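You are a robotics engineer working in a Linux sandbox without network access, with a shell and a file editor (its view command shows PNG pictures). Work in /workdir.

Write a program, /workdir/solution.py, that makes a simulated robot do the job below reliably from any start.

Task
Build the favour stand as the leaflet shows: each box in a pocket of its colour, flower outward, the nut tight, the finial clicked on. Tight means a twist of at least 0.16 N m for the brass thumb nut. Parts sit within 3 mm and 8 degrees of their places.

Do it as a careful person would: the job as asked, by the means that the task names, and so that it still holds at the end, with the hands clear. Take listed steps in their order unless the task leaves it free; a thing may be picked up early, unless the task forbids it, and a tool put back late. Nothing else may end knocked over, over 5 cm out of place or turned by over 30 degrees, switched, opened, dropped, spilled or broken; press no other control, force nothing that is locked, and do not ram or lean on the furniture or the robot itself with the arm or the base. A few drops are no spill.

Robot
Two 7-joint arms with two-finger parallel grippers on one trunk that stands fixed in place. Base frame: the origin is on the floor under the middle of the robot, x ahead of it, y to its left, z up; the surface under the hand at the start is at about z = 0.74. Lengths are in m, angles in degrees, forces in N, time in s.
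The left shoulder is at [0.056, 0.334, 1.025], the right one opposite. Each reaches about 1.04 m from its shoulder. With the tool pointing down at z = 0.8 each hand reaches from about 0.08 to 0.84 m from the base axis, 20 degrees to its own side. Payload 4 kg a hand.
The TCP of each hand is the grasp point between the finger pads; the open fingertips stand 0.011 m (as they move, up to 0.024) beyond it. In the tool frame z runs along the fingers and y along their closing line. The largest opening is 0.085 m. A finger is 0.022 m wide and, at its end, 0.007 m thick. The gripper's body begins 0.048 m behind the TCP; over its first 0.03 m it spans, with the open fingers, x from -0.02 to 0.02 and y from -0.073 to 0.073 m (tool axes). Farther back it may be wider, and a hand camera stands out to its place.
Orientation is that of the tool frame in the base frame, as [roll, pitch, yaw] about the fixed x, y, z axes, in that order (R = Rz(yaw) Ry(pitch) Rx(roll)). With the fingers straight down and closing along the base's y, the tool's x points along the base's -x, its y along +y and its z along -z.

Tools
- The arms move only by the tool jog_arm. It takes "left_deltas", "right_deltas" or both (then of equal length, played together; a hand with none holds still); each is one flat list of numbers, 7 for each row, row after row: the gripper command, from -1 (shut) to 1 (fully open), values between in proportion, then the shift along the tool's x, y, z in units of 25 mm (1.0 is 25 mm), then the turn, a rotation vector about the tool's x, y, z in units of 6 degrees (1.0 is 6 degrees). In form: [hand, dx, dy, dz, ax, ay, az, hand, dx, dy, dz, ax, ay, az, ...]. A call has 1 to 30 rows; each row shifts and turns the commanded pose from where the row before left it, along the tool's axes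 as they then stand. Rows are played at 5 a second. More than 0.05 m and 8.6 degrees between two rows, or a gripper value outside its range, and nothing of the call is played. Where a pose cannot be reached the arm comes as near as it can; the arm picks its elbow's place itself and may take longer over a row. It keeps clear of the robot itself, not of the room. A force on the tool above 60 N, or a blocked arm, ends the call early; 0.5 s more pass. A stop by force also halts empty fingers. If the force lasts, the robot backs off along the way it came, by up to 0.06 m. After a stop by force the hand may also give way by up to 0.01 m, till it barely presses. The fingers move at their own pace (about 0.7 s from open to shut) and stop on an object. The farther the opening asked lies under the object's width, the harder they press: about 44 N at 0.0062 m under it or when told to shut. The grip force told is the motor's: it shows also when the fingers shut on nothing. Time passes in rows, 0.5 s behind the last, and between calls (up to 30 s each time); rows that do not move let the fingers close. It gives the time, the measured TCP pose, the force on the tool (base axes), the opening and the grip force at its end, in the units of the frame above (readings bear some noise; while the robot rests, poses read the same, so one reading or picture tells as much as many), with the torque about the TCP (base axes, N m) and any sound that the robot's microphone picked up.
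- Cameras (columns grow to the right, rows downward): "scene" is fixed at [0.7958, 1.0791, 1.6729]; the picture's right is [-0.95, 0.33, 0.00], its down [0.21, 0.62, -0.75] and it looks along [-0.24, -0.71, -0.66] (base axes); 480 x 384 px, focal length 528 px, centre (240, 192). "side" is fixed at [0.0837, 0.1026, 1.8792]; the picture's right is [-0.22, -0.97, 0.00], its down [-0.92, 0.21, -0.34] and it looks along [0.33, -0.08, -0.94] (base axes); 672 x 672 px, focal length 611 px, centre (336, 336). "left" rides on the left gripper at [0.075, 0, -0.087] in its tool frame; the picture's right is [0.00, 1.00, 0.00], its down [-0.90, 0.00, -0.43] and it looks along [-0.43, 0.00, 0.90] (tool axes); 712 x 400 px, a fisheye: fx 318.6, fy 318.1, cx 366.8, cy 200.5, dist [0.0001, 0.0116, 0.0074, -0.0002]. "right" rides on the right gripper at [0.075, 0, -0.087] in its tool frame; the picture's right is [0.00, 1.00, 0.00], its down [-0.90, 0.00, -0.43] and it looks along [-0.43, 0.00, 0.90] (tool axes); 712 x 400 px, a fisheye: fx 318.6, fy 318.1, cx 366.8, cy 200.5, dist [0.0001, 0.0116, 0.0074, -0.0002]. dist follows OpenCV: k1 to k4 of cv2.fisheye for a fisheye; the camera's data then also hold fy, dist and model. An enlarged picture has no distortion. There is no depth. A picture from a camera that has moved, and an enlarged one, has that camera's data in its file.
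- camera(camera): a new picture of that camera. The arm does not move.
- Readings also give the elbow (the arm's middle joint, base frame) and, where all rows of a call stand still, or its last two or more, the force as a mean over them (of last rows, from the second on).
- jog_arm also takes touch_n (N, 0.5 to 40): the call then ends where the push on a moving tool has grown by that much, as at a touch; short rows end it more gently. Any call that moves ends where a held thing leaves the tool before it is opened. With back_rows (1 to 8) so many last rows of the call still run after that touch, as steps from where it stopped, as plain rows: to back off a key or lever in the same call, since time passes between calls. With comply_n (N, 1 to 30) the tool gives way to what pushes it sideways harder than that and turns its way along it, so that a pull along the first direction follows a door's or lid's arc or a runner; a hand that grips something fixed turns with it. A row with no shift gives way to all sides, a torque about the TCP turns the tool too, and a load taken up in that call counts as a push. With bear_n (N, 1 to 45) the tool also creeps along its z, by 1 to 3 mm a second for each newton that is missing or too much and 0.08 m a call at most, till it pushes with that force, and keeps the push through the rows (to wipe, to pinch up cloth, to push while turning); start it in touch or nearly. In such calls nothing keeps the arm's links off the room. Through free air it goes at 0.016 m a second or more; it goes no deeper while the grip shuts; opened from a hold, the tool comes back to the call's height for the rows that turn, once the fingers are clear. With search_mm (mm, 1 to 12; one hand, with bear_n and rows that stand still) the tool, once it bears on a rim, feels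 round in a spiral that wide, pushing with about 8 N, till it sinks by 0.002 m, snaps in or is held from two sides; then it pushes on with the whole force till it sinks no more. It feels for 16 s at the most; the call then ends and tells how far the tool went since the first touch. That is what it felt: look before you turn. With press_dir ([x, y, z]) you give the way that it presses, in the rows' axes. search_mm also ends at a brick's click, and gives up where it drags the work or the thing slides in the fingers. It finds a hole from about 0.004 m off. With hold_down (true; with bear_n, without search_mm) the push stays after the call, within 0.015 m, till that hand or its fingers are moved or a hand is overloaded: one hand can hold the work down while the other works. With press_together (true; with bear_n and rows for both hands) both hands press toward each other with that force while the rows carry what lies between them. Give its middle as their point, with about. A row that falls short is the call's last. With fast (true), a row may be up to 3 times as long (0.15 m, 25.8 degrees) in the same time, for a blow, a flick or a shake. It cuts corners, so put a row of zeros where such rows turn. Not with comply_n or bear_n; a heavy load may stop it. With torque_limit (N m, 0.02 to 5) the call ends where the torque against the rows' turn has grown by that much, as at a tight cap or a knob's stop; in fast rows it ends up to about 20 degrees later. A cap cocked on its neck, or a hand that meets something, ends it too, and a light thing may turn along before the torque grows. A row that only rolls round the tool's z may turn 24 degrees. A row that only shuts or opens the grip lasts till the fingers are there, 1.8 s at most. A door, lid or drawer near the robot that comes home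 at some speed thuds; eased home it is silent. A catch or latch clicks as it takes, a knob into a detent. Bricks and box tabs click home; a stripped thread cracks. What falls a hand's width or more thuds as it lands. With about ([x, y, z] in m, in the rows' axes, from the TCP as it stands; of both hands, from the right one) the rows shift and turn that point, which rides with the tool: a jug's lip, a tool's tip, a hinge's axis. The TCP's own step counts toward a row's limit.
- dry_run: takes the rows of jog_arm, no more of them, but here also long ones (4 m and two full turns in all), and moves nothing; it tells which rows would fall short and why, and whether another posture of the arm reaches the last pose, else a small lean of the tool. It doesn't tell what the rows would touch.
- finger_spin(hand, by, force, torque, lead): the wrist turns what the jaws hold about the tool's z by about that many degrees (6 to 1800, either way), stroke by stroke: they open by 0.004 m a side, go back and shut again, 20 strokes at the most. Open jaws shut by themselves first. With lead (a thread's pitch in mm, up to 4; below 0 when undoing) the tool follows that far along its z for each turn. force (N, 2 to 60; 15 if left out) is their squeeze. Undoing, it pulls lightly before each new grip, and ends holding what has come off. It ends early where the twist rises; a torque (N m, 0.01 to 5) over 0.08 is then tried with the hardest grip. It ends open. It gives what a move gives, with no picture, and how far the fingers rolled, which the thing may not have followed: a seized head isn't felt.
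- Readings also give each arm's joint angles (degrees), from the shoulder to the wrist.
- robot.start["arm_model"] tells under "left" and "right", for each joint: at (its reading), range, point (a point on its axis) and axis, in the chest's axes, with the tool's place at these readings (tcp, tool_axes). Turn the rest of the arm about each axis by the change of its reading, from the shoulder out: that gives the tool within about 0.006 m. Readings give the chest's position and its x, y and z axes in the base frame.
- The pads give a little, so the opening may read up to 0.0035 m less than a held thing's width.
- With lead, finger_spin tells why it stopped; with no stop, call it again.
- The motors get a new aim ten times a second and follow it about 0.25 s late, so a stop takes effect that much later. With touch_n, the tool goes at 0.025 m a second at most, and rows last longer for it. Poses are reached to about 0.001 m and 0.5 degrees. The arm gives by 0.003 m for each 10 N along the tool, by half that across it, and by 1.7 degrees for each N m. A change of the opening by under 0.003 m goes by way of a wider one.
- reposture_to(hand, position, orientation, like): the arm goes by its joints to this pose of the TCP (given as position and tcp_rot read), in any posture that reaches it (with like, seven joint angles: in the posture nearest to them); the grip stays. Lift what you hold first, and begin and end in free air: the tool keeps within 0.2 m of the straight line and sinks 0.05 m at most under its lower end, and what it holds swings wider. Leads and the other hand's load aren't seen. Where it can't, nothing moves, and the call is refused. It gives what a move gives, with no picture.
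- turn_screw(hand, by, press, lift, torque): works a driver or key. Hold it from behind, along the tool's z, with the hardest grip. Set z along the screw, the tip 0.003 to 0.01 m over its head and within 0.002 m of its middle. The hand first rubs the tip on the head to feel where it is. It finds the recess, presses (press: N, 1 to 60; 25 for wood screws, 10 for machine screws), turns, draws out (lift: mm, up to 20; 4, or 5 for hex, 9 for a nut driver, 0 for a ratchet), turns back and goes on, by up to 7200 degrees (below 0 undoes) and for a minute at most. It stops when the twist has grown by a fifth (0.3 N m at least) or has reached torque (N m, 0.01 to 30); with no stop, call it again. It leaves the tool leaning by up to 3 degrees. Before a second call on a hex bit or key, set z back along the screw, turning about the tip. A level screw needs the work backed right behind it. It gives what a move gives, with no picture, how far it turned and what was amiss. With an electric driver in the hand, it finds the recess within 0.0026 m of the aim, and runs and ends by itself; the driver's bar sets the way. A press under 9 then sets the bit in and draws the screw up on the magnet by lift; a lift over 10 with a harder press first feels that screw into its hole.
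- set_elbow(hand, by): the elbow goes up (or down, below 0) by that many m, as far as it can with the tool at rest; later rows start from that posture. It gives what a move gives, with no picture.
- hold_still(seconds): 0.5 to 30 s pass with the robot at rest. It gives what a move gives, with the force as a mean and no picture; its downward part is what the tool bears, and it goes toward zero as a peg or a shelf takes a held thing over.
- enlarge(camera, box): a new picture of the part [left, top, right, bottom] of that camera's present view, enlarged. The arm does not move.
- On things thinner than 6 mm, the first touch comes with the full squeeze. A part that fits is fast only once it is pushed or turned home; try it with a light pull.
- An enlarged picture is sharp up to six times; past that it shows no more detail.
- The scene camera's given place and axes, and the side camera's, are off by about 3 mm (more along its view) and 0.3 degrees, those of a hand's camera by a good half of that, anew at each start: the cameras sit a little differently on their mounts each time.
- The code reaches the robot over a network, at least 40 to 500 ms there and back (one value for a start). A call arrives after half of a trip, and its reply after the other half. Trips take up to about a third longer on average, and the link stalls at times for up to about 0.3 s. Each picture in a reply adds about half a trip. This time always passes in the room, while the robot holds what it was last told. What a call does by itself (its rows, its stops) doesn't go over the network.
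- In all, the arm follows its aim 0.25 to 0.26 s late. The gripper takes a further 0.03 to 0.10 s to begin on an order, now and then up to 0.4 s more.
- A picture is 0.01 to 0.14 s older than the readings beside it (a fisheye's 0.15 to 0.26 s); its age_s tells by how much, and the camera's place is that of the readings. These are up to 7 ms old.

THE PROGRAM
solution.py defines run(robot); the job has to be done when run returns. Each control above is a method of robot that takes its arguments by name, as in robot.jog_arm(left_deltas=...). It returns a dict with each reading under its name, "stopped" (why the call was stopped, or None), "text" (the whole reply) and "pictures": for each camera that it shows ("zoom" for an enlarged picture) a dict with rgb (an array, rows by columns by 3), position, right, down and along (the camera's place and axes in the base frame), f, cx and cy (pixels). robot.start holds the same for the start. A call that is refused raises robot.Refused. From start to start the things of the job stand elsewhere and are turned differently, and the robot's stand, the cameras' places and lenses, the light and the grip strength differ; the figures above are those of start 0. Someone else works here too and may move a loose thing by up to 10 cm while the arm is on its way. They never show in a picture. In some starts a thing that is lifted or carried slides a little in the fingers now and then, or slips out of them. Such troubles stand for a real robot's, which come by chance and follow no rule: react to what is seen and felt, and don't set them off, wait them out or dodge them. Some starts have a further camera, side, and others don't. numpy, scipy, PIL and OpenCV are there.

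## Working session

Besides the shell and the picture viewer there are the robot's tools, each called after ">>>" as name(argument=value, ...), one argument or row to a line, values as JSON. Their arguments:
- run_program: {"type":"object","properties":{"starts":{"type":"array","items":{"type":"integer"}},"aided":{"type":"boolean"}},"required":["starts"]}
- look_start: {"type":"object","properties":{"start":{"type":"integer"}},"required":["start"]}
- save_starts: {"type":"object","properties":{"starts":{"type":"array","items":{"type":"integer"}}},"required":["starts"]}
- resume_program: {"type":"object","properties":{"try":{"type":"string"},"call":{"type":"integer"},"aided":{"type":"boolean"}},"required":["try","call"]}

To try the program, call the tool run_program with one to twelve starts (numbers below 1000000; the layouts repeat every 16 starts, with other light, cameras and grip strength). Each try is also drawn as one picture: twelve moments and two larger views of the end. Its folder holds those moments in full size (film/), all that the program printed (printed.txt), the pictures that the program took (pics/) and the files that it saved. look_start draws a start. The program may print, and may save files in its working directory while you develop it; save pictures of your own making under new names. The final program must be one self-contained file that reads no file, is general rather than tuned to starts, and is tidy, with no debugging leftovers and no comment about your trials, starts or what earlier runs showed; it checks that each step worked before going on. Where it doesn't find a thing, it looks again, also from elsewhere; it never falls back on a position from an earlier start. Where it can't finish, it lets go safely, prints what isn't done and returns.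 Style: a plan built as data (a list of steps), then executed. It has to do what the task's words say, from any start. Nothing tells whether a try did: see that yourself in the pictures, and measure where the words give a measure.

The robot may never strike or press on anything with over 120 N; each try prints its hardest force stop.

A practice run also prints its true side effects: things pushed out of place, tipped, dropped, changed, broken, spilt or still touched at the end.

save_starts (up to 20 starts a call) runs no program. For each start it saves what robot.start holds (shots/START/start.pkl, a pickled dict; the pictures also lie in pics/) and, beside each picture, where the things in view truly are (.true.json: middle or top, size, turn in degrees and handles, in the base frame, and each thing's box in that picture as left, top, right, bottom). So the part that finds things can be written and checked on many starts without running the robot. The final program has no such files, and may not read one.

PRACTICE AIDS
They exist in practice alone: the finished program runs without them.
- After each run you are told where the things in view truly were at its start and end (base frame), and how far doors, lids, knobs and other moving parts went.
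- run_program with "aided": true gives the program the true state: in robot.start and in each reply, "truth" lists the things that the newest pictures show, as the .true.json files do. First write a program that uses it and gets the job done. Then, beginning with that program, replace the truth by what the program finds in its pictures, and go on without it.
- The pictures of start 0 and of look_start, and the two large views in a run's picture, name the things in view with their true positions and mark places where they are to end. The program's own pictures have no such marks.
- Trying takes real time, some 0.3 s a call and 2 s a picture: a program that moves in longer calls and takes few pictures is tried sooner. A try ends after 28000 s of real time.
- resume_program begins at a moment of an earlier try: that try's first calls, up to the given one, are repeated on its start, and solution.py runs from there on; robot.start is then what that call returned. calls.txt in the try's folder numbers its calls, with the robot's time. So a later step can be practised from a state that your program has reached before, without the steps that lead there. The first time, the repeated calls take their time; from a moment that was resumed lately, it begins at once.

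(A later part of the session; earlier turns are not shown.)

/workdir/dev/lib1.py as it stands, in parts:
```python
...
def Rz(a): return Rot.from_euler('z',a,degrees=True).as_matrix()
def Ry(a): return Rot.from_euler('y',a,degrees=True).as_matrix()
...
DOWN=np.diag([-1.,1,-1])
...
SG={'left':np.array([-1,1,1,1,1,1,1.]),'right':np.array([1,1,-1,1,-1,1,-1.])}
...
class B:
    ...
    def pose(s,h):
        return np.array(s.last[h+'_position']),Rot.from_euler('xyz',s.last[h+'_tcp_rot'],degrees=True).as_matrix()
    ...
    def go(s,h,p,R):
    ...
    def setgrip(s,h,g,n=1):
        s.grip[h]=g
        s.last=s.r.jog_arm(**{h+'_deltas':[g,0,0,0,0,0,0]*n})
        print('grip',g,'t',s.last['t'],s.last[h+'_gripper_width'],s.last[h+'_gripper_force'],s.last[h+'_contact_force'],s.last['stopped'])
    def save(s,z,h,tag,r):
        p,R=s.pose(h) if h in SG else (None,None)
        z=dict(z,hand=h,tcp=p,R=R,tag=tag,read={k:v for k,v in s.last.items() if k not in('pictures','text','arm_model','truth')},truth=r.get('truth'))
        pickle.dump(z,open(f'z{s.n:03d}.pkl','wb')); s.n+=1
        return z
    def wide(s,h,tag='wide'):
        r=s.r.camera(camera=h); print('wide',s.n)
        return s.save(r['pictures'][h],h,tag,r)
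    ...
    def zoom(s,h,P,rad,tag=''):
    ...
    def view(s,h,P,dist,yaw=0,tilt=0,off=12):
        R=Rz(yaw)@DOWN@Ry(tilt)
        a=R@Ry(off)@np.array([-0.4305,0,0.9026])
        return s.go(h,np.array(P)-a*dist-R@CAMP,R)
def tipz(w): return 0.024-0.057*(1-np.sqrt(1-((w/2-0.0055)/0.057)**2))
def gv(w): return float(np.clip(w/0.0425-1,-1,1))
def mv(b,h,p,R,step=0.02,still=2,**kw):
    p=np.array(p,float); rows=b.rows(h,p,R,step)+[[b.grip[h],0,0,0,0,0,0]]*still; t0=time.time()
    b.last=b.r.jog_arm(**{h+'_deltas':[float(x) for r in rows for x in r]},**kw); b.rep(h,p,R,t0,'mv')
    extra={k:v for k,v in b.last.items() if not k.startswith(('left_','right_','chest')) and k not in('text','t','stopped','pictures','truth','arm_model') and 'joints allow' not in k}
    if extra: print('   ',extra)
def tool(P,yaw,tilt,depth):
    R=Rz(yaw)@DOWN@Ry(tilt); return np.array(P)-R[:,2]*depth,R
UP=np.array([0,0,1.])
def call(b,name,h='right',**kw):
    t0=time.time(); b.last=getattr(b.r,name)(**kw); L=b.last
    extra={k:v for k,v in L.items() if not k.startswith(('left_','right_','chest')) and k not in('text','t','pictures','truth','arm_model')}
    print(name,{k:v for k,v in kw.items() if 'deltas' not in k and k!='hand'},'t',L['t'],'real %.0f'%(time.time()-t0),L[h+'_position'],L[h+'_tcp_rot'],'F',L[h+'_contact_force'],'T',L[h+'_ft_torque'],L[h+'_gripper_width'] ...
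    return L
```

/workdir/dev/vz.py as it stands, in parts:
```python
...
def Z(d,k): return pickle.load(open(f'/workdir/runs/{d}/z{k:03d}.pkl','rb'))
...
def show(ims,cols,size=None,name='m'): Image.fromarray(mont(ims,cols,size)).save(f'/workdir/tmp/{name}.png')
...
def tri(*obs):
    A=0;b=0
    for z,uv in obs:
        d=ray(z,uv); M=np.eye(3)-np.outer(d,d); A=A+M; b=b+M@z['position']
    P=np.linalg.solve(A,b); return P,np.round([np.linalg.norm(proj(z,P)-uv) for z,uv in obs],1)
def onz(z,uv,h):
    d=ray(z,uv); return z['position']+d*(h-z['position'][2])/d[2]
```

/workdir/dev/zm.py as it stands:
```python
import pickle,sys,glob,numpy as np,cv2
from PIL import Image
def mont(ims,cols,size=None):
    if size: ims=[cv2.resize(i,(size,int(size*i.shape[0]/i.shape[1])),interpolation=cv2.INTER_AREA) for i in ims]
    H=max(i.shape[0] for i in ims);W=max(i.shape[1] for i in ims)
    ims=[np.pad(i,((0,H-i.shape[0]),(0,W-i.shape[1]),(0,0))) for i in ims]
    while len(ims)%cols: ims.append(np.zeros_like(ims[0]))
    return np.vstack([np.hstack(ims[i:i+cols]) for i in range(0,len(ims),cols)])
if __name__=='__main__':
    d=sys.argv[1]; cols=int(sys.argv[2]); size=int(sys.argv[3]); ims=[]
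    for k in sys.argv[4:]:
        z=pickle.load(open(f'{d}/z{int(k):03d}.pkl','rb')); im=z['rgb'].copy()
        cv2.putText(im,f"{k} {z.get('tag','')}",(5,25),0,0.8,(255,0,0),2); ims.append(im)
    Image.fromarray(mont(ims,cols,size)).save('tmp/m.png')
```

View /workdir/start0/pics/000_scene.png

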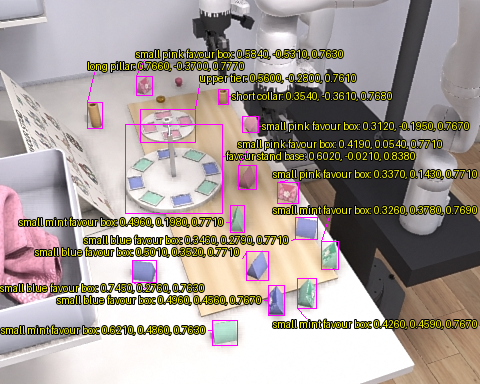

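```bash
cd /workdir; ls runs/008_start0 runs/008_start0/film; tail -5 runs/008_start0/calls.txt; python dev/zm.py runs/008_start0 3 450 1 2 3 4 5 6
```

```text
runs/008_start0:
calls.txt
film
film.png
pics
printed.txt
solution.py
z000.pkl
z001.pkl
z002.pkl
z003.pkl
z004.pkl
z005.pkl
z006.pkl

runs/008_start0/film:
00_0s.png
01_20s.png
02_31s.png
03_52s.png
04_71s.png
05_84s.png
06_102s.png
07_114s.png
08_140s.png
09_170s.png
10_250s.png
11_371s.png
102 250.0 s enlarge
103 321.4 s finger_spin
104 321.6 s enlarge
105 370.8 s finger_spin
106 370.9 s enlarge
```

View /workdir/tmp/m.png

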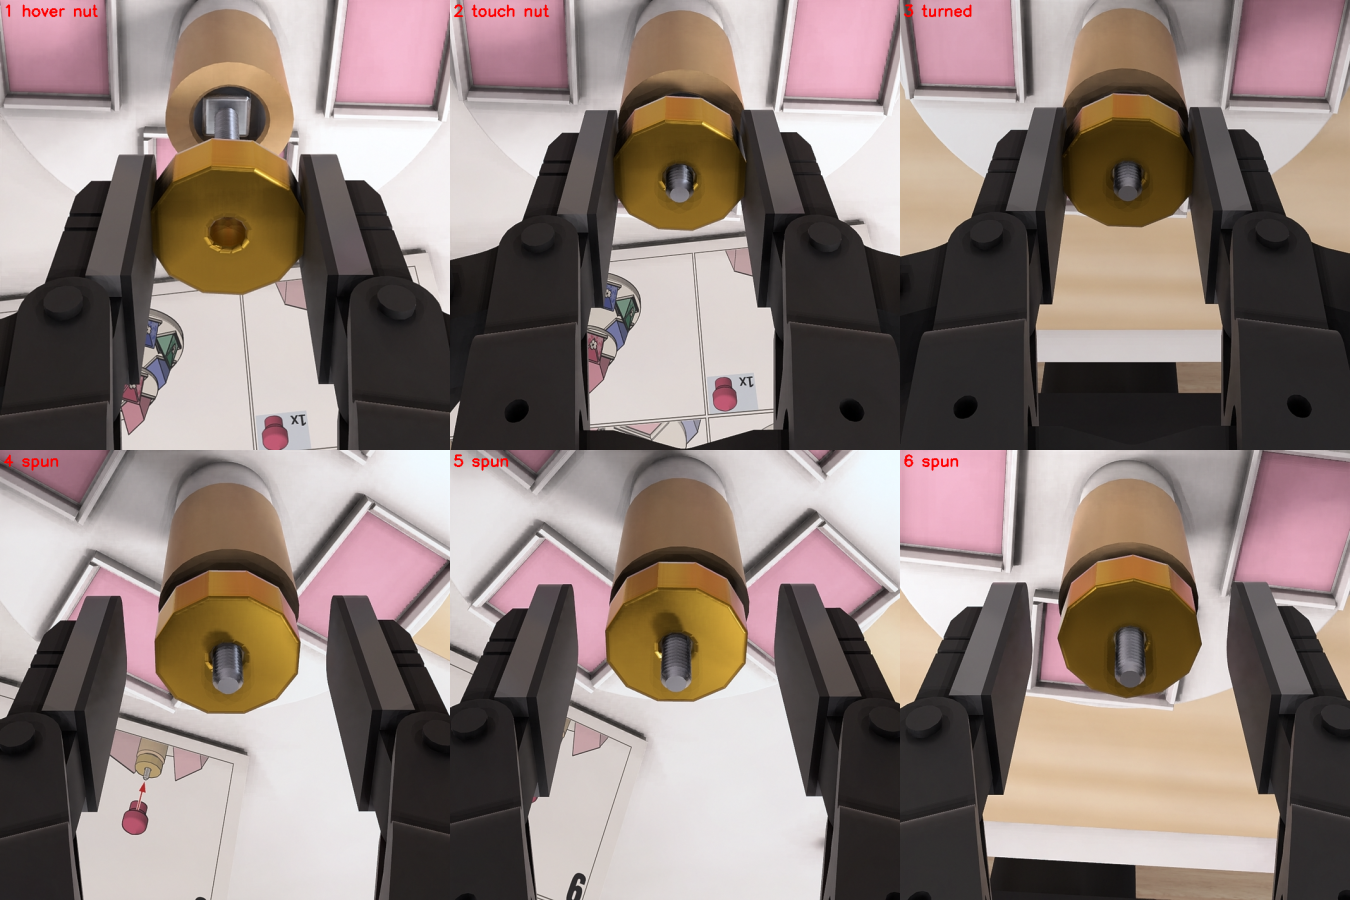

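```bash
cd /workdir; grep -n "finial\|fin" runs/004_start0/solution.py | head; python dev/zm.py runs/004_start0 3 450 19 20 21 16 17 18; cat dev/pp.sh; dev/pp.sh runs/008_start0 | tail -12
```

```text
108:    for nm,P in [('nut',[0.545,-0.425,0.752]),('finial',[0.465,-0.53,0.755]),('box',[0.584,-0.531,0.763]),('pillar',[0.766,-0.37,0.777]),('collar',[0.354,-0.361,0.768])]:
#!/bin/bash
cut -c1-${W:-260} ${1:-$(ls -d /workdir/runs/*|tail -1)}/printed.txt | sed 's/  */ /g; s/\. / /g; s/real [0-9.]* //'
right_gripper_force: 0.1
right_joint angles: [42.1, 50.5, 32.8, 53.6, -25.6, 81.6, -165.7]
right_elbow: [0.3069, -0.1177, 1.2888]
chest position: [-0.0, 0.0001, 1.0248]
chest axes: [[1.0, 0.0, 0.0], [0.0, 1.0, 0.0], [0.0, 0.0, 1.0]]
fingers rolled: 870.0
strokes: 6
zoom 4 spun
finger_spin {'by': 1800, 'lead': 1, 'torque': 0.22} t 321.4 [0.602, -0.0211, 0.9302] [-179.3, 0.7, -140.1] F [0.1, -0.1, -0.4] T [0.0, -0.01, -0.02] 0.0441 q7 -157.4 {'stopped': None, 'fingers rolled': 890.0, 'strokes': 6}
zoom 5 spun
finger_spin {'by': 1800, 'lead': 1, 'torque': 0.22} t 370.8 [0.6022, -0.021, 0.9301] [-180.0, -1.0, 5.1] F [0.7, 1.0, 0.9] T [0.03, -0.02, 0.02] 0.0438 q7 -25.1 {'stopped': 'the twist at the wrist rose to the torque asked for', 'fingers rolled': 373.0,
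zoom 6 spun
```

View /workdir/tmp/m.png

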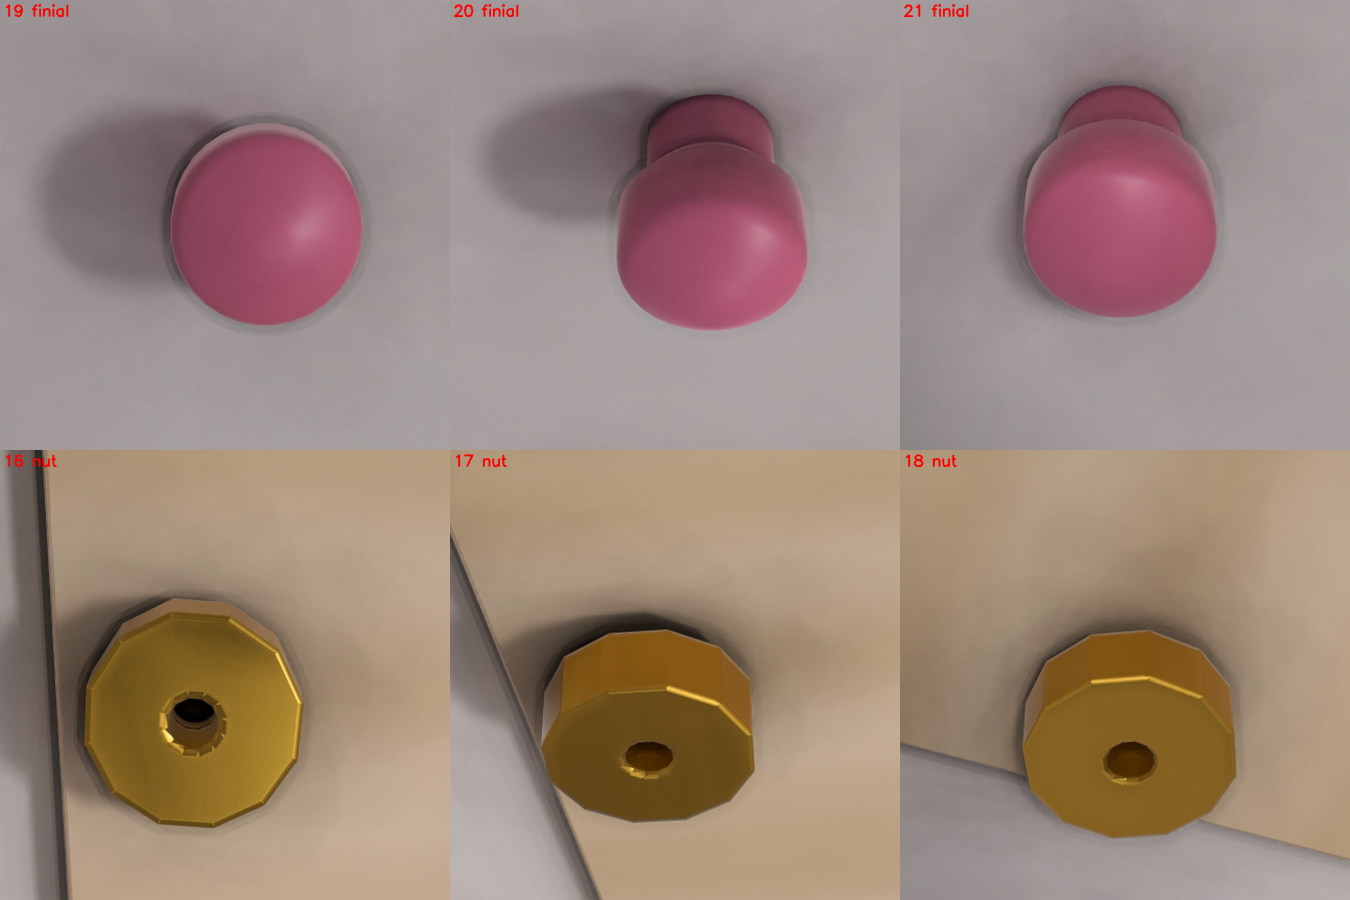

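```bash
cd /workdir; cat > tmp/a.py <<'E'
import sys; sys.path.insert(0,'dev')
from vz import *
s=712/450
z=[Z('004_start0',k) for k in (19,20,21)]
print(onz(z[0],np.array([266,226])*s,0.76))
print(tri((z[0],np.array([266,226])*s),(z[1],np.array([712-450,243])*s),(z[2],np.array([1120-900,222])*s)))
E
python tmp/a.py
```

```text
[ 0.4628 -0.5248  0.76  ]
(array([ 0.4625, -0.5248,  0.7593]), array([5.2, 0.4, 5.2]))
```

```bash
cd /workdir; cp dev/lib1.py solution.py; cat >> solution.py <<'E'
def run(robot):
    b=B(robot); h='right'
    C=np.array([0.602,-0.0208,0.762])
    b.setgrip(h,-1,2)
    for i in range(5):
        L=call(b,'jog_arm',right_deltas=[-1,0,0,0,0,0,0.25]*2+[-1,0,0,0,0,0,0]*2)
        if abs(L['right_ft_torque'][2])>0.25: break
    b.zoom(h,[C[0],C[1],0.92],0.06,'twisted')
    b.setgrip(h,gv(0.05),2)
    p,R=b.pose(h); mv(b,h,p+UP*0.06,R)
    depth=tipz(0.025)
    F=np.array([0.4627,-0.5248,0.740])
    p,R=tool(F+UP*0.010,-90,0,depth)
    b.go(h,p+UP*0.2,R);b.go(h,p+UP*0.06,R); b.zoom(h,F+UP*0.01,0.05,'pre')
    mv(b,h,p,R,touch_n=5); b.setgrip(h,-1); b.zoom(h,F+UP*0.01,0.04,'held'); mv(b,h,p+UP*0.22,R)
    p,R=tool([C[0],C[1],0.929+0.010],0,0,depth)
    b.go(h,p+UP*0.025,R); mv(b,h,p+UP*0.005,R); b.zoom(h,[C[0],C[1],0.94],0.04,'hover fin')
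    mv(b,h,p-UP*0.03,R,step=0.002,touch_n=3); b.zoom(h,[C[0],C[1],0.93],0.04,'touch fin')
    for i in range(12):
        L=call(b,'jog_arm',right_deltas=[-1,0,0,0.04,0,0,0]+[-1,0,0,0,0,0,0]*2)
        if abs(L['right_contact_force'][2])>40: break
    print(L['text'])
    b.zoom(h,[C[0],C[1],0.93],0.04,'pressed')
    for i in range(16):
        L=call(b,'jog_arm',right_deltas=[-1,0,0,-0.06,0,0,0]+[-1,0,0,0,0,0,0]*2)
        if L['right_contact_force'][2]<-4: break
    b.setgrip(h,gv(0.05),2)
    p,R=b.pose(h); mv(b,h,p+UP*0.06,R)
    b.view(h,[C[0],C[1],0.92],0.2,0,-45); b.zoom(h,[C[0],C[1],0.92],0.04,'side')
E
echo
```

```text
(no output)
```

>>> resume_program(
  try="008_start0",
  call=106,
)

```text
start 0: the program ran to its end; ended at 438 s after 44 calls; force stops 0; side effects: none; picture: runs/009_start0/film.png
truly, at the start (base frame, m): favour stand base middle [0.602, -0.021, 0.838], turned 88.0 degrees; upper tier middle [0.56, -0.28, 0.761], turned -90.0 degrees; long pillar middle [0.766, -0.37, 0.777], turned -177.0 degrees; short collar middle [0.354, -0.361, 0.768], turned -151.0 degrees; small blue favour box middle [0.501, 0.352, 0.771], turned 40.0 degrees; small mint favour box middle [0.326, 0.378, 0.769], turned 69.0 degrees; small blue favour box middle [0.496, 0.456, 0.767], turned 71.0 degrees; small mint favour box middle [0.496, 0.198, 0.771], turned 66.0 degrees; small blue favour box middle [0.346, 0.279, 0.771], turned -34.0 degrees; small mint favour box middle [0.426, 0.459, 0.767], turned -123.0 degrees; small blue favour box middle [0.745, 0.276, 0.763], turned -27.0 degrees; small mint favour box middle [0.621, 0.486, 0.763], turned -6.0 degrees; small pink favour box middle [0.337, 0.143, 0.771], turned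 140.0 degrees; small pink favour box middle [0.419, 0.054, 0.771], turned 46.0 degrees; small pink favour box middle [0.312, -0.195, 0.767], turned -80.0 degrees; small pink favour box middle [0.584, -0.531, 0.763], turned -135.0 degrees
truly, at the end (base frame, m): favour stand base middle [0.603, -0.021, 0.838], turned 88.0 degrees; upper tier middle [0.603, -0.02, 0.85], turned -92.0 degrees; long pillar middle [0.603, -0.022, 0.799], turned -147.0 degrees; short collar middle [0.603, -0.021, 0.883], turned -32.0 degrees; small blue favour box middle [0.501, 0.352, 0.771], turned 40.0 degrees; small mint favour box middle [0.325, 0.378, 0.769], turned 70.0 degrees; small blue favour box middle [0.497, 0.457, 0.767], turned 72.0 degrees; small mint favour box middle [0.496, 0.198, 0.771], turned 66.0 degrees; small blue favour box middle [0.346, 0.279, 0.771], turned -34.0 degrees; small mint favour box middle [0.426, 0.459, 0.767], turned -123.0 degrees; small blue favour box middle [0.745, 0.276, 0.763], turned -27.0 degrees; small mint favour box middle [0.621, 0.486, 0.763], turned -6.0 degrees; small pink favour box middle [0.337, 0.143, 0.771], turned 140.0 degrees; small pink favour box middle [0.5, -0.016, 0.785], turned 88.0 degrees; small pink favour box middle [0.312, -0.195, 0.767], turned -80.0 degrees; small pink favour box middle [0.584, -0.531, 0.763], turned -135.0 degrees
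oints allow a turn about the tool's z of: [350.0, -40.0]
chest position: [-0.0005, -0.0, 1.0248]
chest axes: [[1.0, 0.0, 0.0005], [0.0, 1.0, 0.0001], [-0.0005, -0.0001, 1.0]]
zoom 5 pressed
jog_arm {} t 420.5 real 2 [0.6025, -0.021, 0.9535] [179.8, 0.1, -179.7] F [-1.6, -0.2, 12.0] T [-0.03, 0.01, 0.05] 0.0255 q7 143.5 {'stopped': None, "right joints allow a turn about the tool's z of": [350.0, -40.0]}
jog_arm {} t 421.7 real 2 [0.6025, -0.021, 0.9535] [179.8, 0.1, -179.8] F [-0.4, -2.1, 11.7] T [-0.14, 0.01, -0.01] 0.0255 q7 143.4 {'stopped': None, "right joints allow a turn about the tool's z of": [350.0, -40.0]}
jog_arm {} t 422.9 real 2 [0.6025, -0.021, 0.9535] [179.8, 0.0, -179.8] F [-1.0, -1.3, 10.0] T [-0.04, -0.03, 0.01] 0.0255 q7 143.5 {'stopped': None, "right joints allow a turn about the tool's z of": [350.0, -40.0]}
jog_arm {} t 424.2 real 2 [0.6026, -0.021, 0.9535] [179.8, -0.1, -179.8] F [-1.7, -1.3, 8.8] T [-0.05, 0.04, -0.01] 0.0255 q7 143.5 {'stopped': None, "right joints allow a turn about the tool's z of": [350.0, -40.0]}
jog_arm {} t 425.4 real 2 [0.6026, -0.021, 0.9535] [179.8, -0.2, -179.8] F [-0.7, -1.2, 5.6] T [-0.03, -0.07, 0.02] 0.0255 q7 143.5 {'stopped': None, "right joints allow a turn about the tool's z of": [350.0, -40.0]}
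jog_arm {} t 426.6 real 2 [0.6026, -0.021, 0.9535] [179.8, -0.2, -179.8] F [-1.4, -0.6, 3.5] T [0.04, -0.04, -0.01] 0.0255 q7 143.5 {'stopped': None, "right joints allow a turn about the tool's z of": [350.0, -40.0]}
jog_arm {} t 427.9 real 2 [0.6027, -0.021, 0.9535] [179.8, -0.3, -179.8] F [0.5, -1.2, 2.6] T [-0.02, 0.01, -0.05] 0.0255 q7 143.5 {'stopped': None, "right joints allow a turn about the tool's z of": [350.0, -40.0]}
jog_arm {} t 429.1 real 2 [0.6026, -0.021, 0.9535] [179.8, -0.2, -179.9] F [2.7, -0.2, -1.1] T [-0.04, -0.05, -0.04] 0.0255 q7 143.5 {'stopped': None, "right joints allow a turn about the tool's z of": [350.0, -40.0]}
jog_arm {} t 430.3 real 2 [0.6026, -0.021, 0.9535] [179.9, -0.3, -179.8] F [0.5, -0.6, -4.8] T [-0.04, -0.08, 0.0] 0.0255 q7 143.5 {'stopped': None, "right joints allow a turn about the tool's z of": [350.0, -40.0]}
grip 0.17647058823529416 t 432.0 0.0505 0.1 [0.9, -0.4, 0.5] None
mv r t 433.8 real 1.5 err [-1.  -0.6  2.1] [0. 0. 0.] None [ 24.  49. -19.  39.  14.  94. 145.] [1.0, 0.3, 0.1] 0.0505
go [ 24.  24. -34. 104.  72.  50.  79.] r t 437.9 real 2.9 err [-0.4  0.2  0.3] [-0.   0.   0.2] None [ 26.  25. -33. 103.  72.  50.  80.] [0.2, 0.7, 0.2] 0.0505
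zoom 6 side
```

```bash
cd /workdir; W=200 dev/pp.sh | head -42 | sed "s/'right joints allow.*//; s/\"right joints.*//"; python dev/zm.py runs/009_start0 4 400 0 1 2 3 4 5 6
```

```text
grip -1 t 372.4 0.03 43.6 [-0.5, 0.7, -0.3] None
jog_arm {} t 373.8 [0.6023, -0.0211, 0.9301] [180.0, -1.1, 2.2] F [0.5, -0.5, 0.7] T [0.03, 0.0, 0.08] 0.03 q7 -27.8 {'stopped': None, 
jog_arm {} t 375.2 [0.6023, -0.0211, 0.9301] [-179.9, -1.1, -0.4] F [-0.4, -0.9, -0.4] T [0.05, 0.02, 0.44] 0.03 q7 -30.2 {'stopped': None, 
zoom 0 twisted
grip 0.17647058823529416 t 376.9 0.0495 0.1 [0.7, 0.4, -0.6] None
mv r t 378.5 err [ 0.3 -0.1 0.2] [0 0 0.] None [ 30 46 0 46 0 86 -30.] [0.5, -0.3, -1.2] 0.0495
go [-48 25 -32 92 14 67 103.] r t 386.0 err [-0.3 0.4 0.3] [ 0 -0.1 0.1] None [-47 26 -30 91 14 67 103.] [0.0, 0.1, 0.3] 0.0495
go [-43 36 -25 103 21 45 97.] r t 387.9 err [ 0.1 -0.3 -0.3] [0.2 0.2 0.1] None [-43 37 -25 102 21 45 97.] [0.8, 0.1, 0.1] 0.0495
zoom 1 pre
mv r t 391.5 err [ 0.5 -0.2 -0.3] [ 0.1 -0.3 0.1] None [-40 43 -22 105 25 36 94.] [0.3, 0.6, -0.7] 0.0495
grip -1 t 392.8 0.0255 44.1 [-0.5, 0.2, -0.2] None
zoom 2 held
mv r t 396.4 err [-1.2 0.9 -0.9] [ 0.2 -0 -0.4] None [-47 24 -30 89 13 70 104.] [-0.7, -0.7, 0.3] 0.0255
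go [ 23 48 -19 45 14 89 144.] r t 400.3 err [-0.3 0.9 -0.3] [-0.1 -0.1 -0.3] None [ 23 49 -18 44 14 88 144.] [-0.7, -0.5, 0.0] 0.0255
mv r t 401.5 err [ 0.2 -1.5 -0.1] [ 0 -0.1 0.2] None [ 23 49 -19 48 14 85 144.] [0.4, 0.3, -0.1] 0.0255
zoom 3 hover fin
mv r t 404.2 err [ 0.2 -0.3 20.9] [ 0 -0.1 0.2] stopped in row 10 (right hand): the force on the tool changed by as much as was asked; the commanded pose now lies on the row's line, as far
 {'heard': 'snap', 'stopped in row 10 (right hand)': "the force on the tool changed by as much as was asked; the commanded pose now lies on the row's line, as far along as the tool got"}
zoom 4 touch fin
jog_arm {} t 405.6 [0.6024, -0.0211, 0.9535] [179.9, -0.2, -179.8] F [-0.8, 0.3, 0.3] T [-0.07, -0.05, 0.05] 0.0255 q7 143.5 {'stopped': None, 
jog_arm {} t 406.8 [0.6024, -0.0212, 0.9535] [179.9, -0.3, -179.8] F [-0.1, 0.9, 2.5] T [-0.07, -0.03, -0.09] 0.0255 q7 143.5 {'stopped': None, 
jog_arm {} t 408.1 [0.6024, -0.0211, 0.9535] [179.9, -0.3, -179.9] F [0.5, 1.2, 4.4] T [-0.08, 0.04, -0.01] 0.0255 q7 143.5 {'stopped': None, 
jog_arm {} t 409.3 [0.6023, -0.0211, 0.9535] [179.9, -0.1, -179.9] F [0.3, -0.2, 5.5] T [-0.09, 0.01, 0.0] 0.0255 q7 143.4 {'stopped': None, 
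jog_arm {} t 410.5 [0.6023, -0.0211, 0.9535] [179.9, -0.2, -179.9] F [-0.5, -2.4, 8.2] T [-0.16, 0.17, 0.0] 0.0255 q7 143.4 {'stopped': None, 
jog_arm {} t 411.7 [0.6023, -0.0211, 0.9535] [179.9, -0.1, -179.9] F [0.2, -1.5, 7.9] T [-0.14, 0.03, -0.04] 0.0255 q7 143.4 {'stopped': None, 
jog_arm {} t 413.0 [0.6023, -0.0211, 0.9535] [179.9, 0.0, -179.9] F [0.1, -0.7, 9.6] T [-0.16, 0.01, -0.02] 0.0255 q7 143.3 {'stopped': None, 
jog_arm {} t 414.2 [0.6023, -0.0211, 0.9535] [179.9, 0.0, -179.9] F [0.4, -1.2, 10.0] T [-0.22, 0.05, -0.09] 0.0255 q7 143.3 {'stopped': None, 
jog_arm {} t 415.4 [0.6024, -0.0211, 0.9535] [179.9, 0.0, -179.9] F [-2.7, -2.0, 12.4] T [-0.19, -0.06, -0.03] 0.0255 q7 143.4 {'stopped': None, 
jog_arm {} t 416.6 [0.6024, -0.0211, 0.9535] [179.9, 0.0, -179.8] F [-3.9, -2.3, 14.1] T [-0.18, 0.04, 0.02] 0.0255 q7 143.4 {'stopped': None, 
jog_arm {} t 417.9 [0.6024, -0.021, 0.9535] [179.9, 0.0, -179.8] F [-2.4, -1.5, 13.6] T [-0.09, 0.0, 0.02] 0.0255 q7 143.5 {'stopped': None, 
jog_arm {} t 419.1 [0.6025, -0.0211, 0.9535] [179.8, 0.0, -179.8] F [-4.0, -1.9, 16.5] T [-0.14, 0.0, -0.01] 0.0255 q7 143.5 {'stopped': None, 
t: 419.1
left_position: [0.3491, 0.4499, 1.0502]
left_tcp_rot: [-179.9, 0.0, -160.2]
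left_contact_force: [0.3, 0.5, 0.3]
left_mean force: [0.02, 0.28, 0.17]
left_ft_torque: [0.02, -0.06, 0.02]
left_gripper_width: 0.0851
left_gripper_force: 0.1
left_joint angles: [-91.4, 25.0, -94.8, 102.7, 25.1, 80.5, 151.9]
left_elbow: [0.0444, 0.5008, 1.4082]
right_position: [0.6025, -0.0211, 0.9535]
```

View /workdir/tmp/m.png

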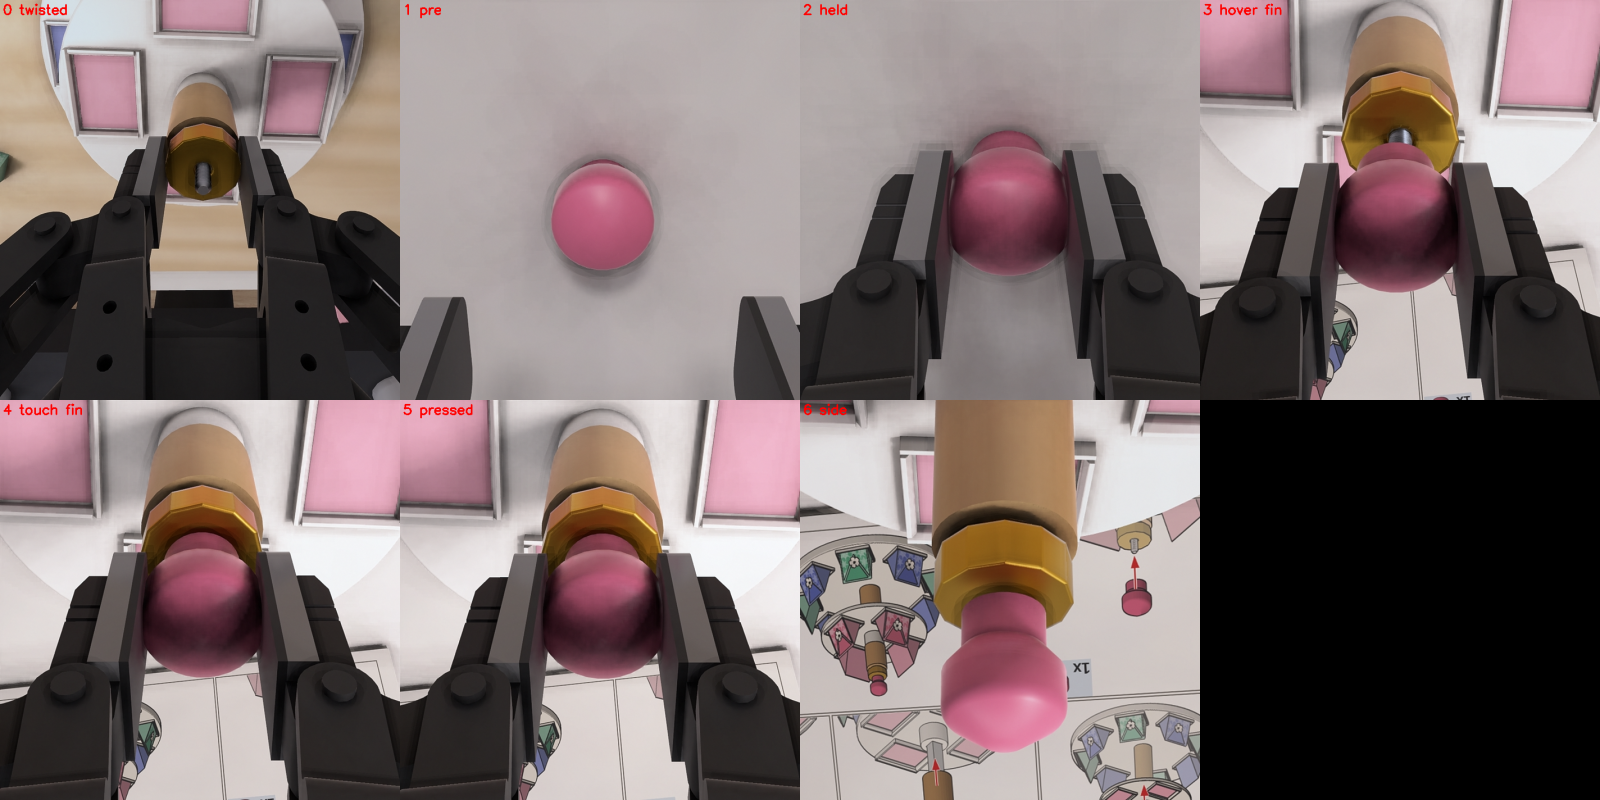

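```bash
cd /workdir; cat > tmp/a.py <<'E'
import sys,pickle; sys.path.insert(0,'dev')
from vz import *
ims=[]
for i in range(16):
    s=pickle.load(open(f'shots/{i}/start.pkl','rb'))
    print(i,s['left_position'],s['left_tcp_rot'],np.round(s['left_joint angles']),s['right_position'],s['right_tcp_rot'],np.round(s['right_joint angles']),list(s['pictures']))
    if i in (1,6,11): ims+=[s['pictures']['left']['rgb'],s['pictures']['right']['rgb']]
show(ims,2)
print({k:v for k,v in s['pictures']['left'].items() if k!='rgb'})
E
python tmp/a.py
```

```text
0 [0.4569, 0.2943, 1.0524] [-180.0, 0.1, -179.9] [-42.  28. -73.  89.  27.  83. 147.] [0.45, -0.0935, 1.0335] [-180.0, 0.0, 180.0] [ 12.  24. -30.  82.  12.  77. 138.] ['scene', 'right', 'left', 'side']
1 [0.519, 0.3517, 1.0237] [-180.0, 0.1, -180.0] [  28.   26.   48.   85.  -20.   78. -159.] [0.5082, -0.193, 1.0362] [180.0, 0.0, 180.0] [-14.  31. -52.  79.  24.  82. 142.] ['scene', 'right', 'left', 'side']
2 [0.4998, 0.4068, 1.085] [180.0, 0.0, 180.0] [  14.   20.   36.   78.  -12.   86. -159.] [0.4569, -0.0516, 1.0027] [180.0, 0.1, -180.0] [ 22.  27. -20.  80.   9.  74. 137.] ['scene', 'right', 'left', 'side']
3 [0.4899, 0.2355, 0.9918] [-180.0, 0.0, 180.0] [-18.  28. -46.  90.  21.  71. 148.] [0.5261, -0.1344, 1.0297] [179.9, 0.0, -179.9] [  1.  33. -39.  72.  20.  82. 142.] ['scene', 'right', 'left', 'side']
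4 [0.473, 0.2677, 1.0893] [179.9, 0.0, -179.9] [-29.  23. -57.  80.  19.  87. 153.] [0.5057, -0.1992, 1.0177] [180.0, 0.0, -180.0] [-16.  32. -54.  82.  26.  79. 141.] ['scene', 'right', 'left', 'side']
5 [0.4082, 0.2117, 1.0907] [-180.0, 0.0, 180.0] [  1.   9. -21.  89.   3.  82. 158.] [0.515, -0.1729, 1.034] [180.0, 0.0, -180.0] [ -8.  32. -47.  76.  23.  82. 142.] ['scene', 'right', 'left', 'side']
6 [0.5258, 0.3944, 1.0123] [180.0, 0.0, 180.0] [  29.   33.   63.   84.  -29.   81. -145.] [0.3742, -0.0382, 1.0624] [180.0, 0.0, 180.0] [ 38.  17.  -7.  84.   2.  80. 135.] ['scene', 'right', 'left', 'side']
7 [0.4685, 0.2752, 1.0952] [179.9, 0.0, -180.0] [-30.  22. -57.  80.  18.  88. 155.] [0.4267, -0.1712, 1.0597] [180.0, 0.0, -180.0] [-10.  18. -44.  88.  12.  79. 144.] ['scene', 'right', 'left', 'side']
8 [0.4882, 0.2388, 1.0341] [180.0, 0.0, 180.0] [-16.  24. -41.  85.  16.  77. 154.] [0.5138, -0.2945, 1.0247] [180.0, 0.1, -180.0] [-32.  34. -63.  83.  30.  81. 149.] ['scene', 'right', 'left', 'side']
9 [0.4584, 0.2913, 1.0953] [179.9, 0.0, -180.0] [133. -42.  79.  85.  42. 101. 131.] [0.4511, -0.0886, 1.041] [180.0, 0.0, -180.0] [ 13.  24. -29.  80.  12.  79. 138.] ['scene', 'right', 'left', 'side']
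10 [0.4896, 0.2359, 0.9887] [180.0, 0.0, 180.0] [-10.  24. -33.  91.  14.  69. 155.] [0.5279, -0.1286, 0.9887] [180.0, 0.0, -180.0] [  4.  34. -33.  76.  18.  75. 142.] ['scene', 'right', 'left', 'side']
11 [0.4961, 0.2216, 1.019] [-179.9, 0.0, -179.9] [ -8.  24. -33.  85.  13.  75. 154.] [0.512, -0.1825, 0.9963] [180.0, 0.1, 180.0] [-10.  32. -46.  83.  23.  75. 142.] ['scene', 'right', 'left', 'side']
12 [0.4879, 0.2388, 0.9913] [-179.9, 0.0, -179.9] [-14.  25. -38.  91.  16.  70. 153.] [0.4962, -0.2214, 1.0023] [-180.0, 0.0, 180.0] [-21.  32. -58.  87.  28.  76. 141.] ['scene', 'right', 'left', 'side']
13 [0.5339, 0.4312, 0.9968] [180.0, 0.0, -180.0] [  22.   34.   59.   83.  -29.   79. -142.] [0.3757, -0.0208, 1.0739] [-180.0, 0.0, 180.0] [ 43.  18.  -1.  80.   0.  82. 135.] ['scene', 'right', 'left', 'side']
14 [0.5372, 0.0807, 0.9978] [-180.0, 0.0, 180.0] [ 14.  36. -26.  68.  16.  79. 141.] [0.5203, -0.3362, 1.0044] [180.0, 0.1, -179.9] [  37.   31.   61.   87.  -28.   78. -153.] ['scene', 'right', 'left', 'side']
15 [0.524, 0.3326, 1.048] [180.0, 0.0, -180.0] [  36.   30.   62.   81.  -26.   85. -156.] [0.5345, -0.0978, 1.0128] [-180.0, 0.0, 180.0] [  9.  35. -31.  69.  18.  81. 141.] ['scene', 'right', 'left', 'side']
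{'position': array([0.4494, 0.3328, 1.1347]), 'right': array([-0.0016,  1.    ,  0.0002]), 'down': array([0.9026, 0.0013, 0.4305]), 'along': array([ 0.4305,  0.0009, -0.9026]), 'f': 318.6, 'cx': 366.8, 'cy': 200.5, 'fy': 318.1, 'dist': array([ 0.0001,  0.0116,  0.0074, -0.0002]), 'model': 'fisheye', 'age_s': 0.241}
```

View /workdir/tmp/m.png

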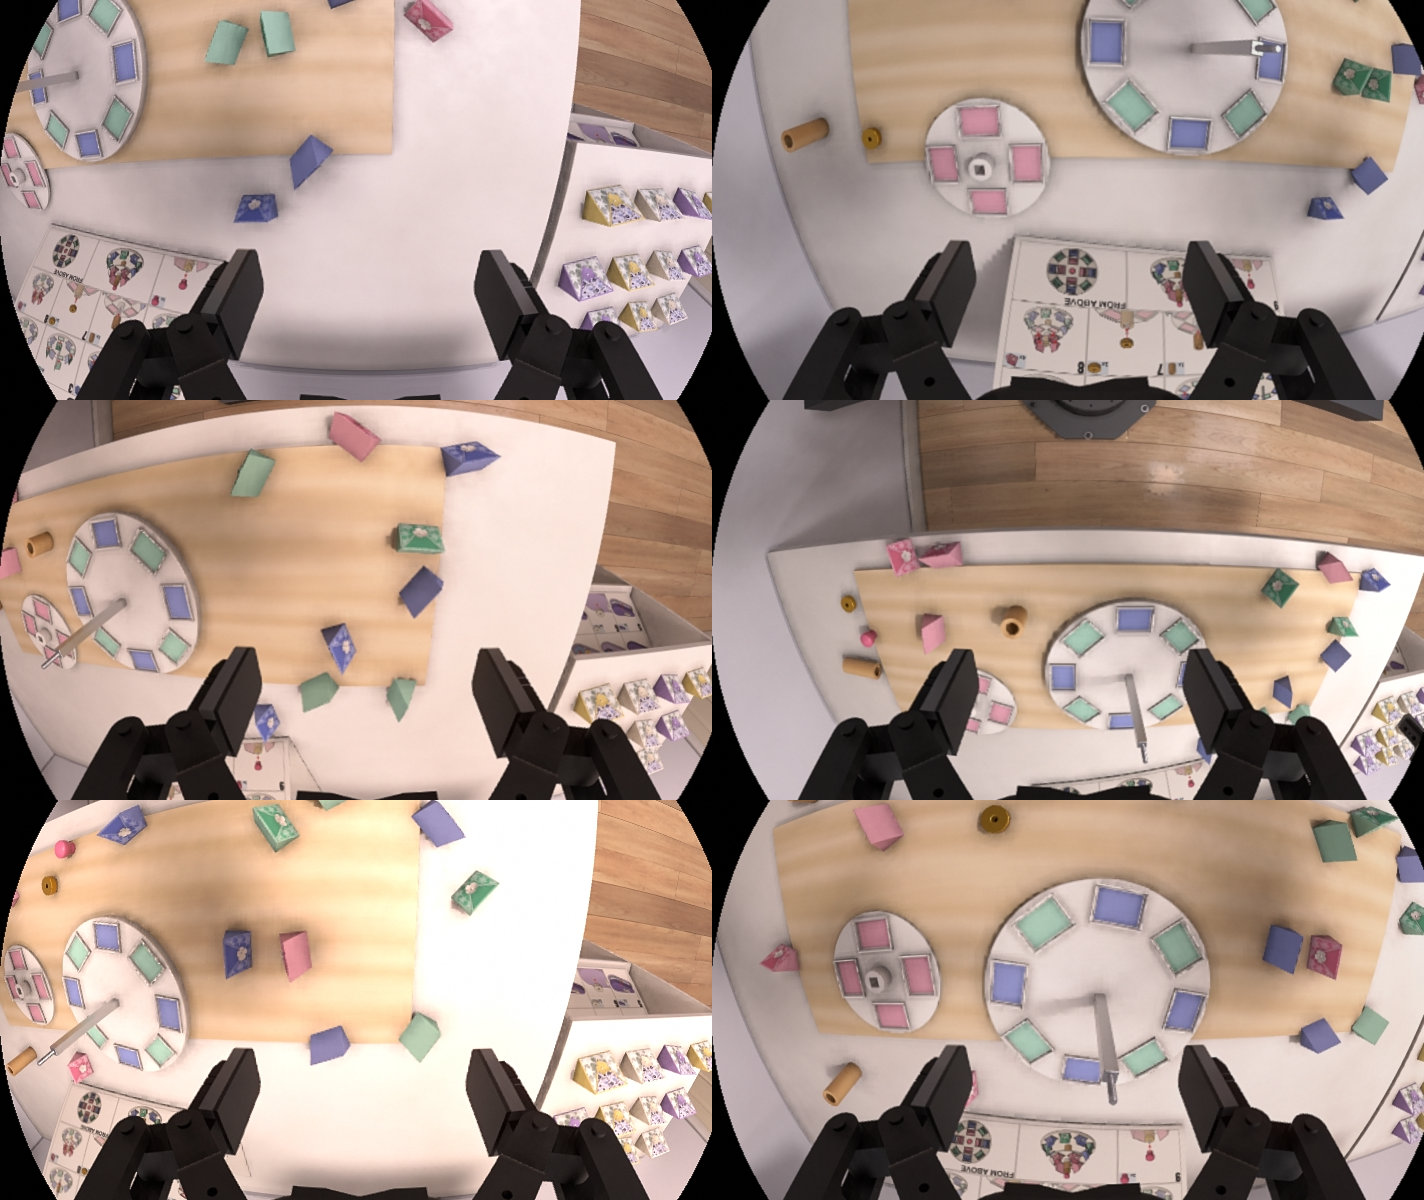

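```bash
cd /workdir; cp dev/lib1.py solution.py; cat >> solution.py <<'E'
def run(robot):
    b=B(robot); base=None
    for h in SG: b.save(robot.start['pictures'][h],h,'start',robot.start)
    def at(h,x,y,z,tilt,yaw=180):
        s=1 if h=='left' else -1
        return b.go(h,[x,y*s,z],Rz(yaw)@DOWN@Ry(tilt))
    order=['left','right'] if robot.start['left_position'][1]<0.15 else ['right','left']
    for h in order:
        if not at(h,0.33,0.38,1.06,15):
            at(h,0.42,0.33,1.08,0,-60); at(h,0.33,0.38,1.06,15)
        b.wide(h)
    for t in robot.start['truth']:
        if 'base' in t['name']: base=np.array(t['centre'])
    for h in order:
        for v in [(0.58,0.38,1.06,20),(0.55,0.08,1.07,35),(0.30,0.10,1.06,0)]:
            at(h,*v); b.wide(h)
        S=np.array([0.06,0.33 if h=='left' else -0.33]); d=base[:2]-S; hd=np.degrees(np.arctan2(d[1],d[0]))
        for yaw in (100,180,260):
            R=Rz(hd)@Ry(-np.clip((np.linalg.norm(d)-0.5)*100,0,25))@Rz(yaw)@DOWN
            if b.go(h,np.array([base[0],base[1],0.78])-R[:,2]*0.235,R): b.zoom(h,[base[0],base[1],0.765],0.135,'base')
        at(h,0.33,0.38,1.06,15)
E
```

```text
(no output)
```

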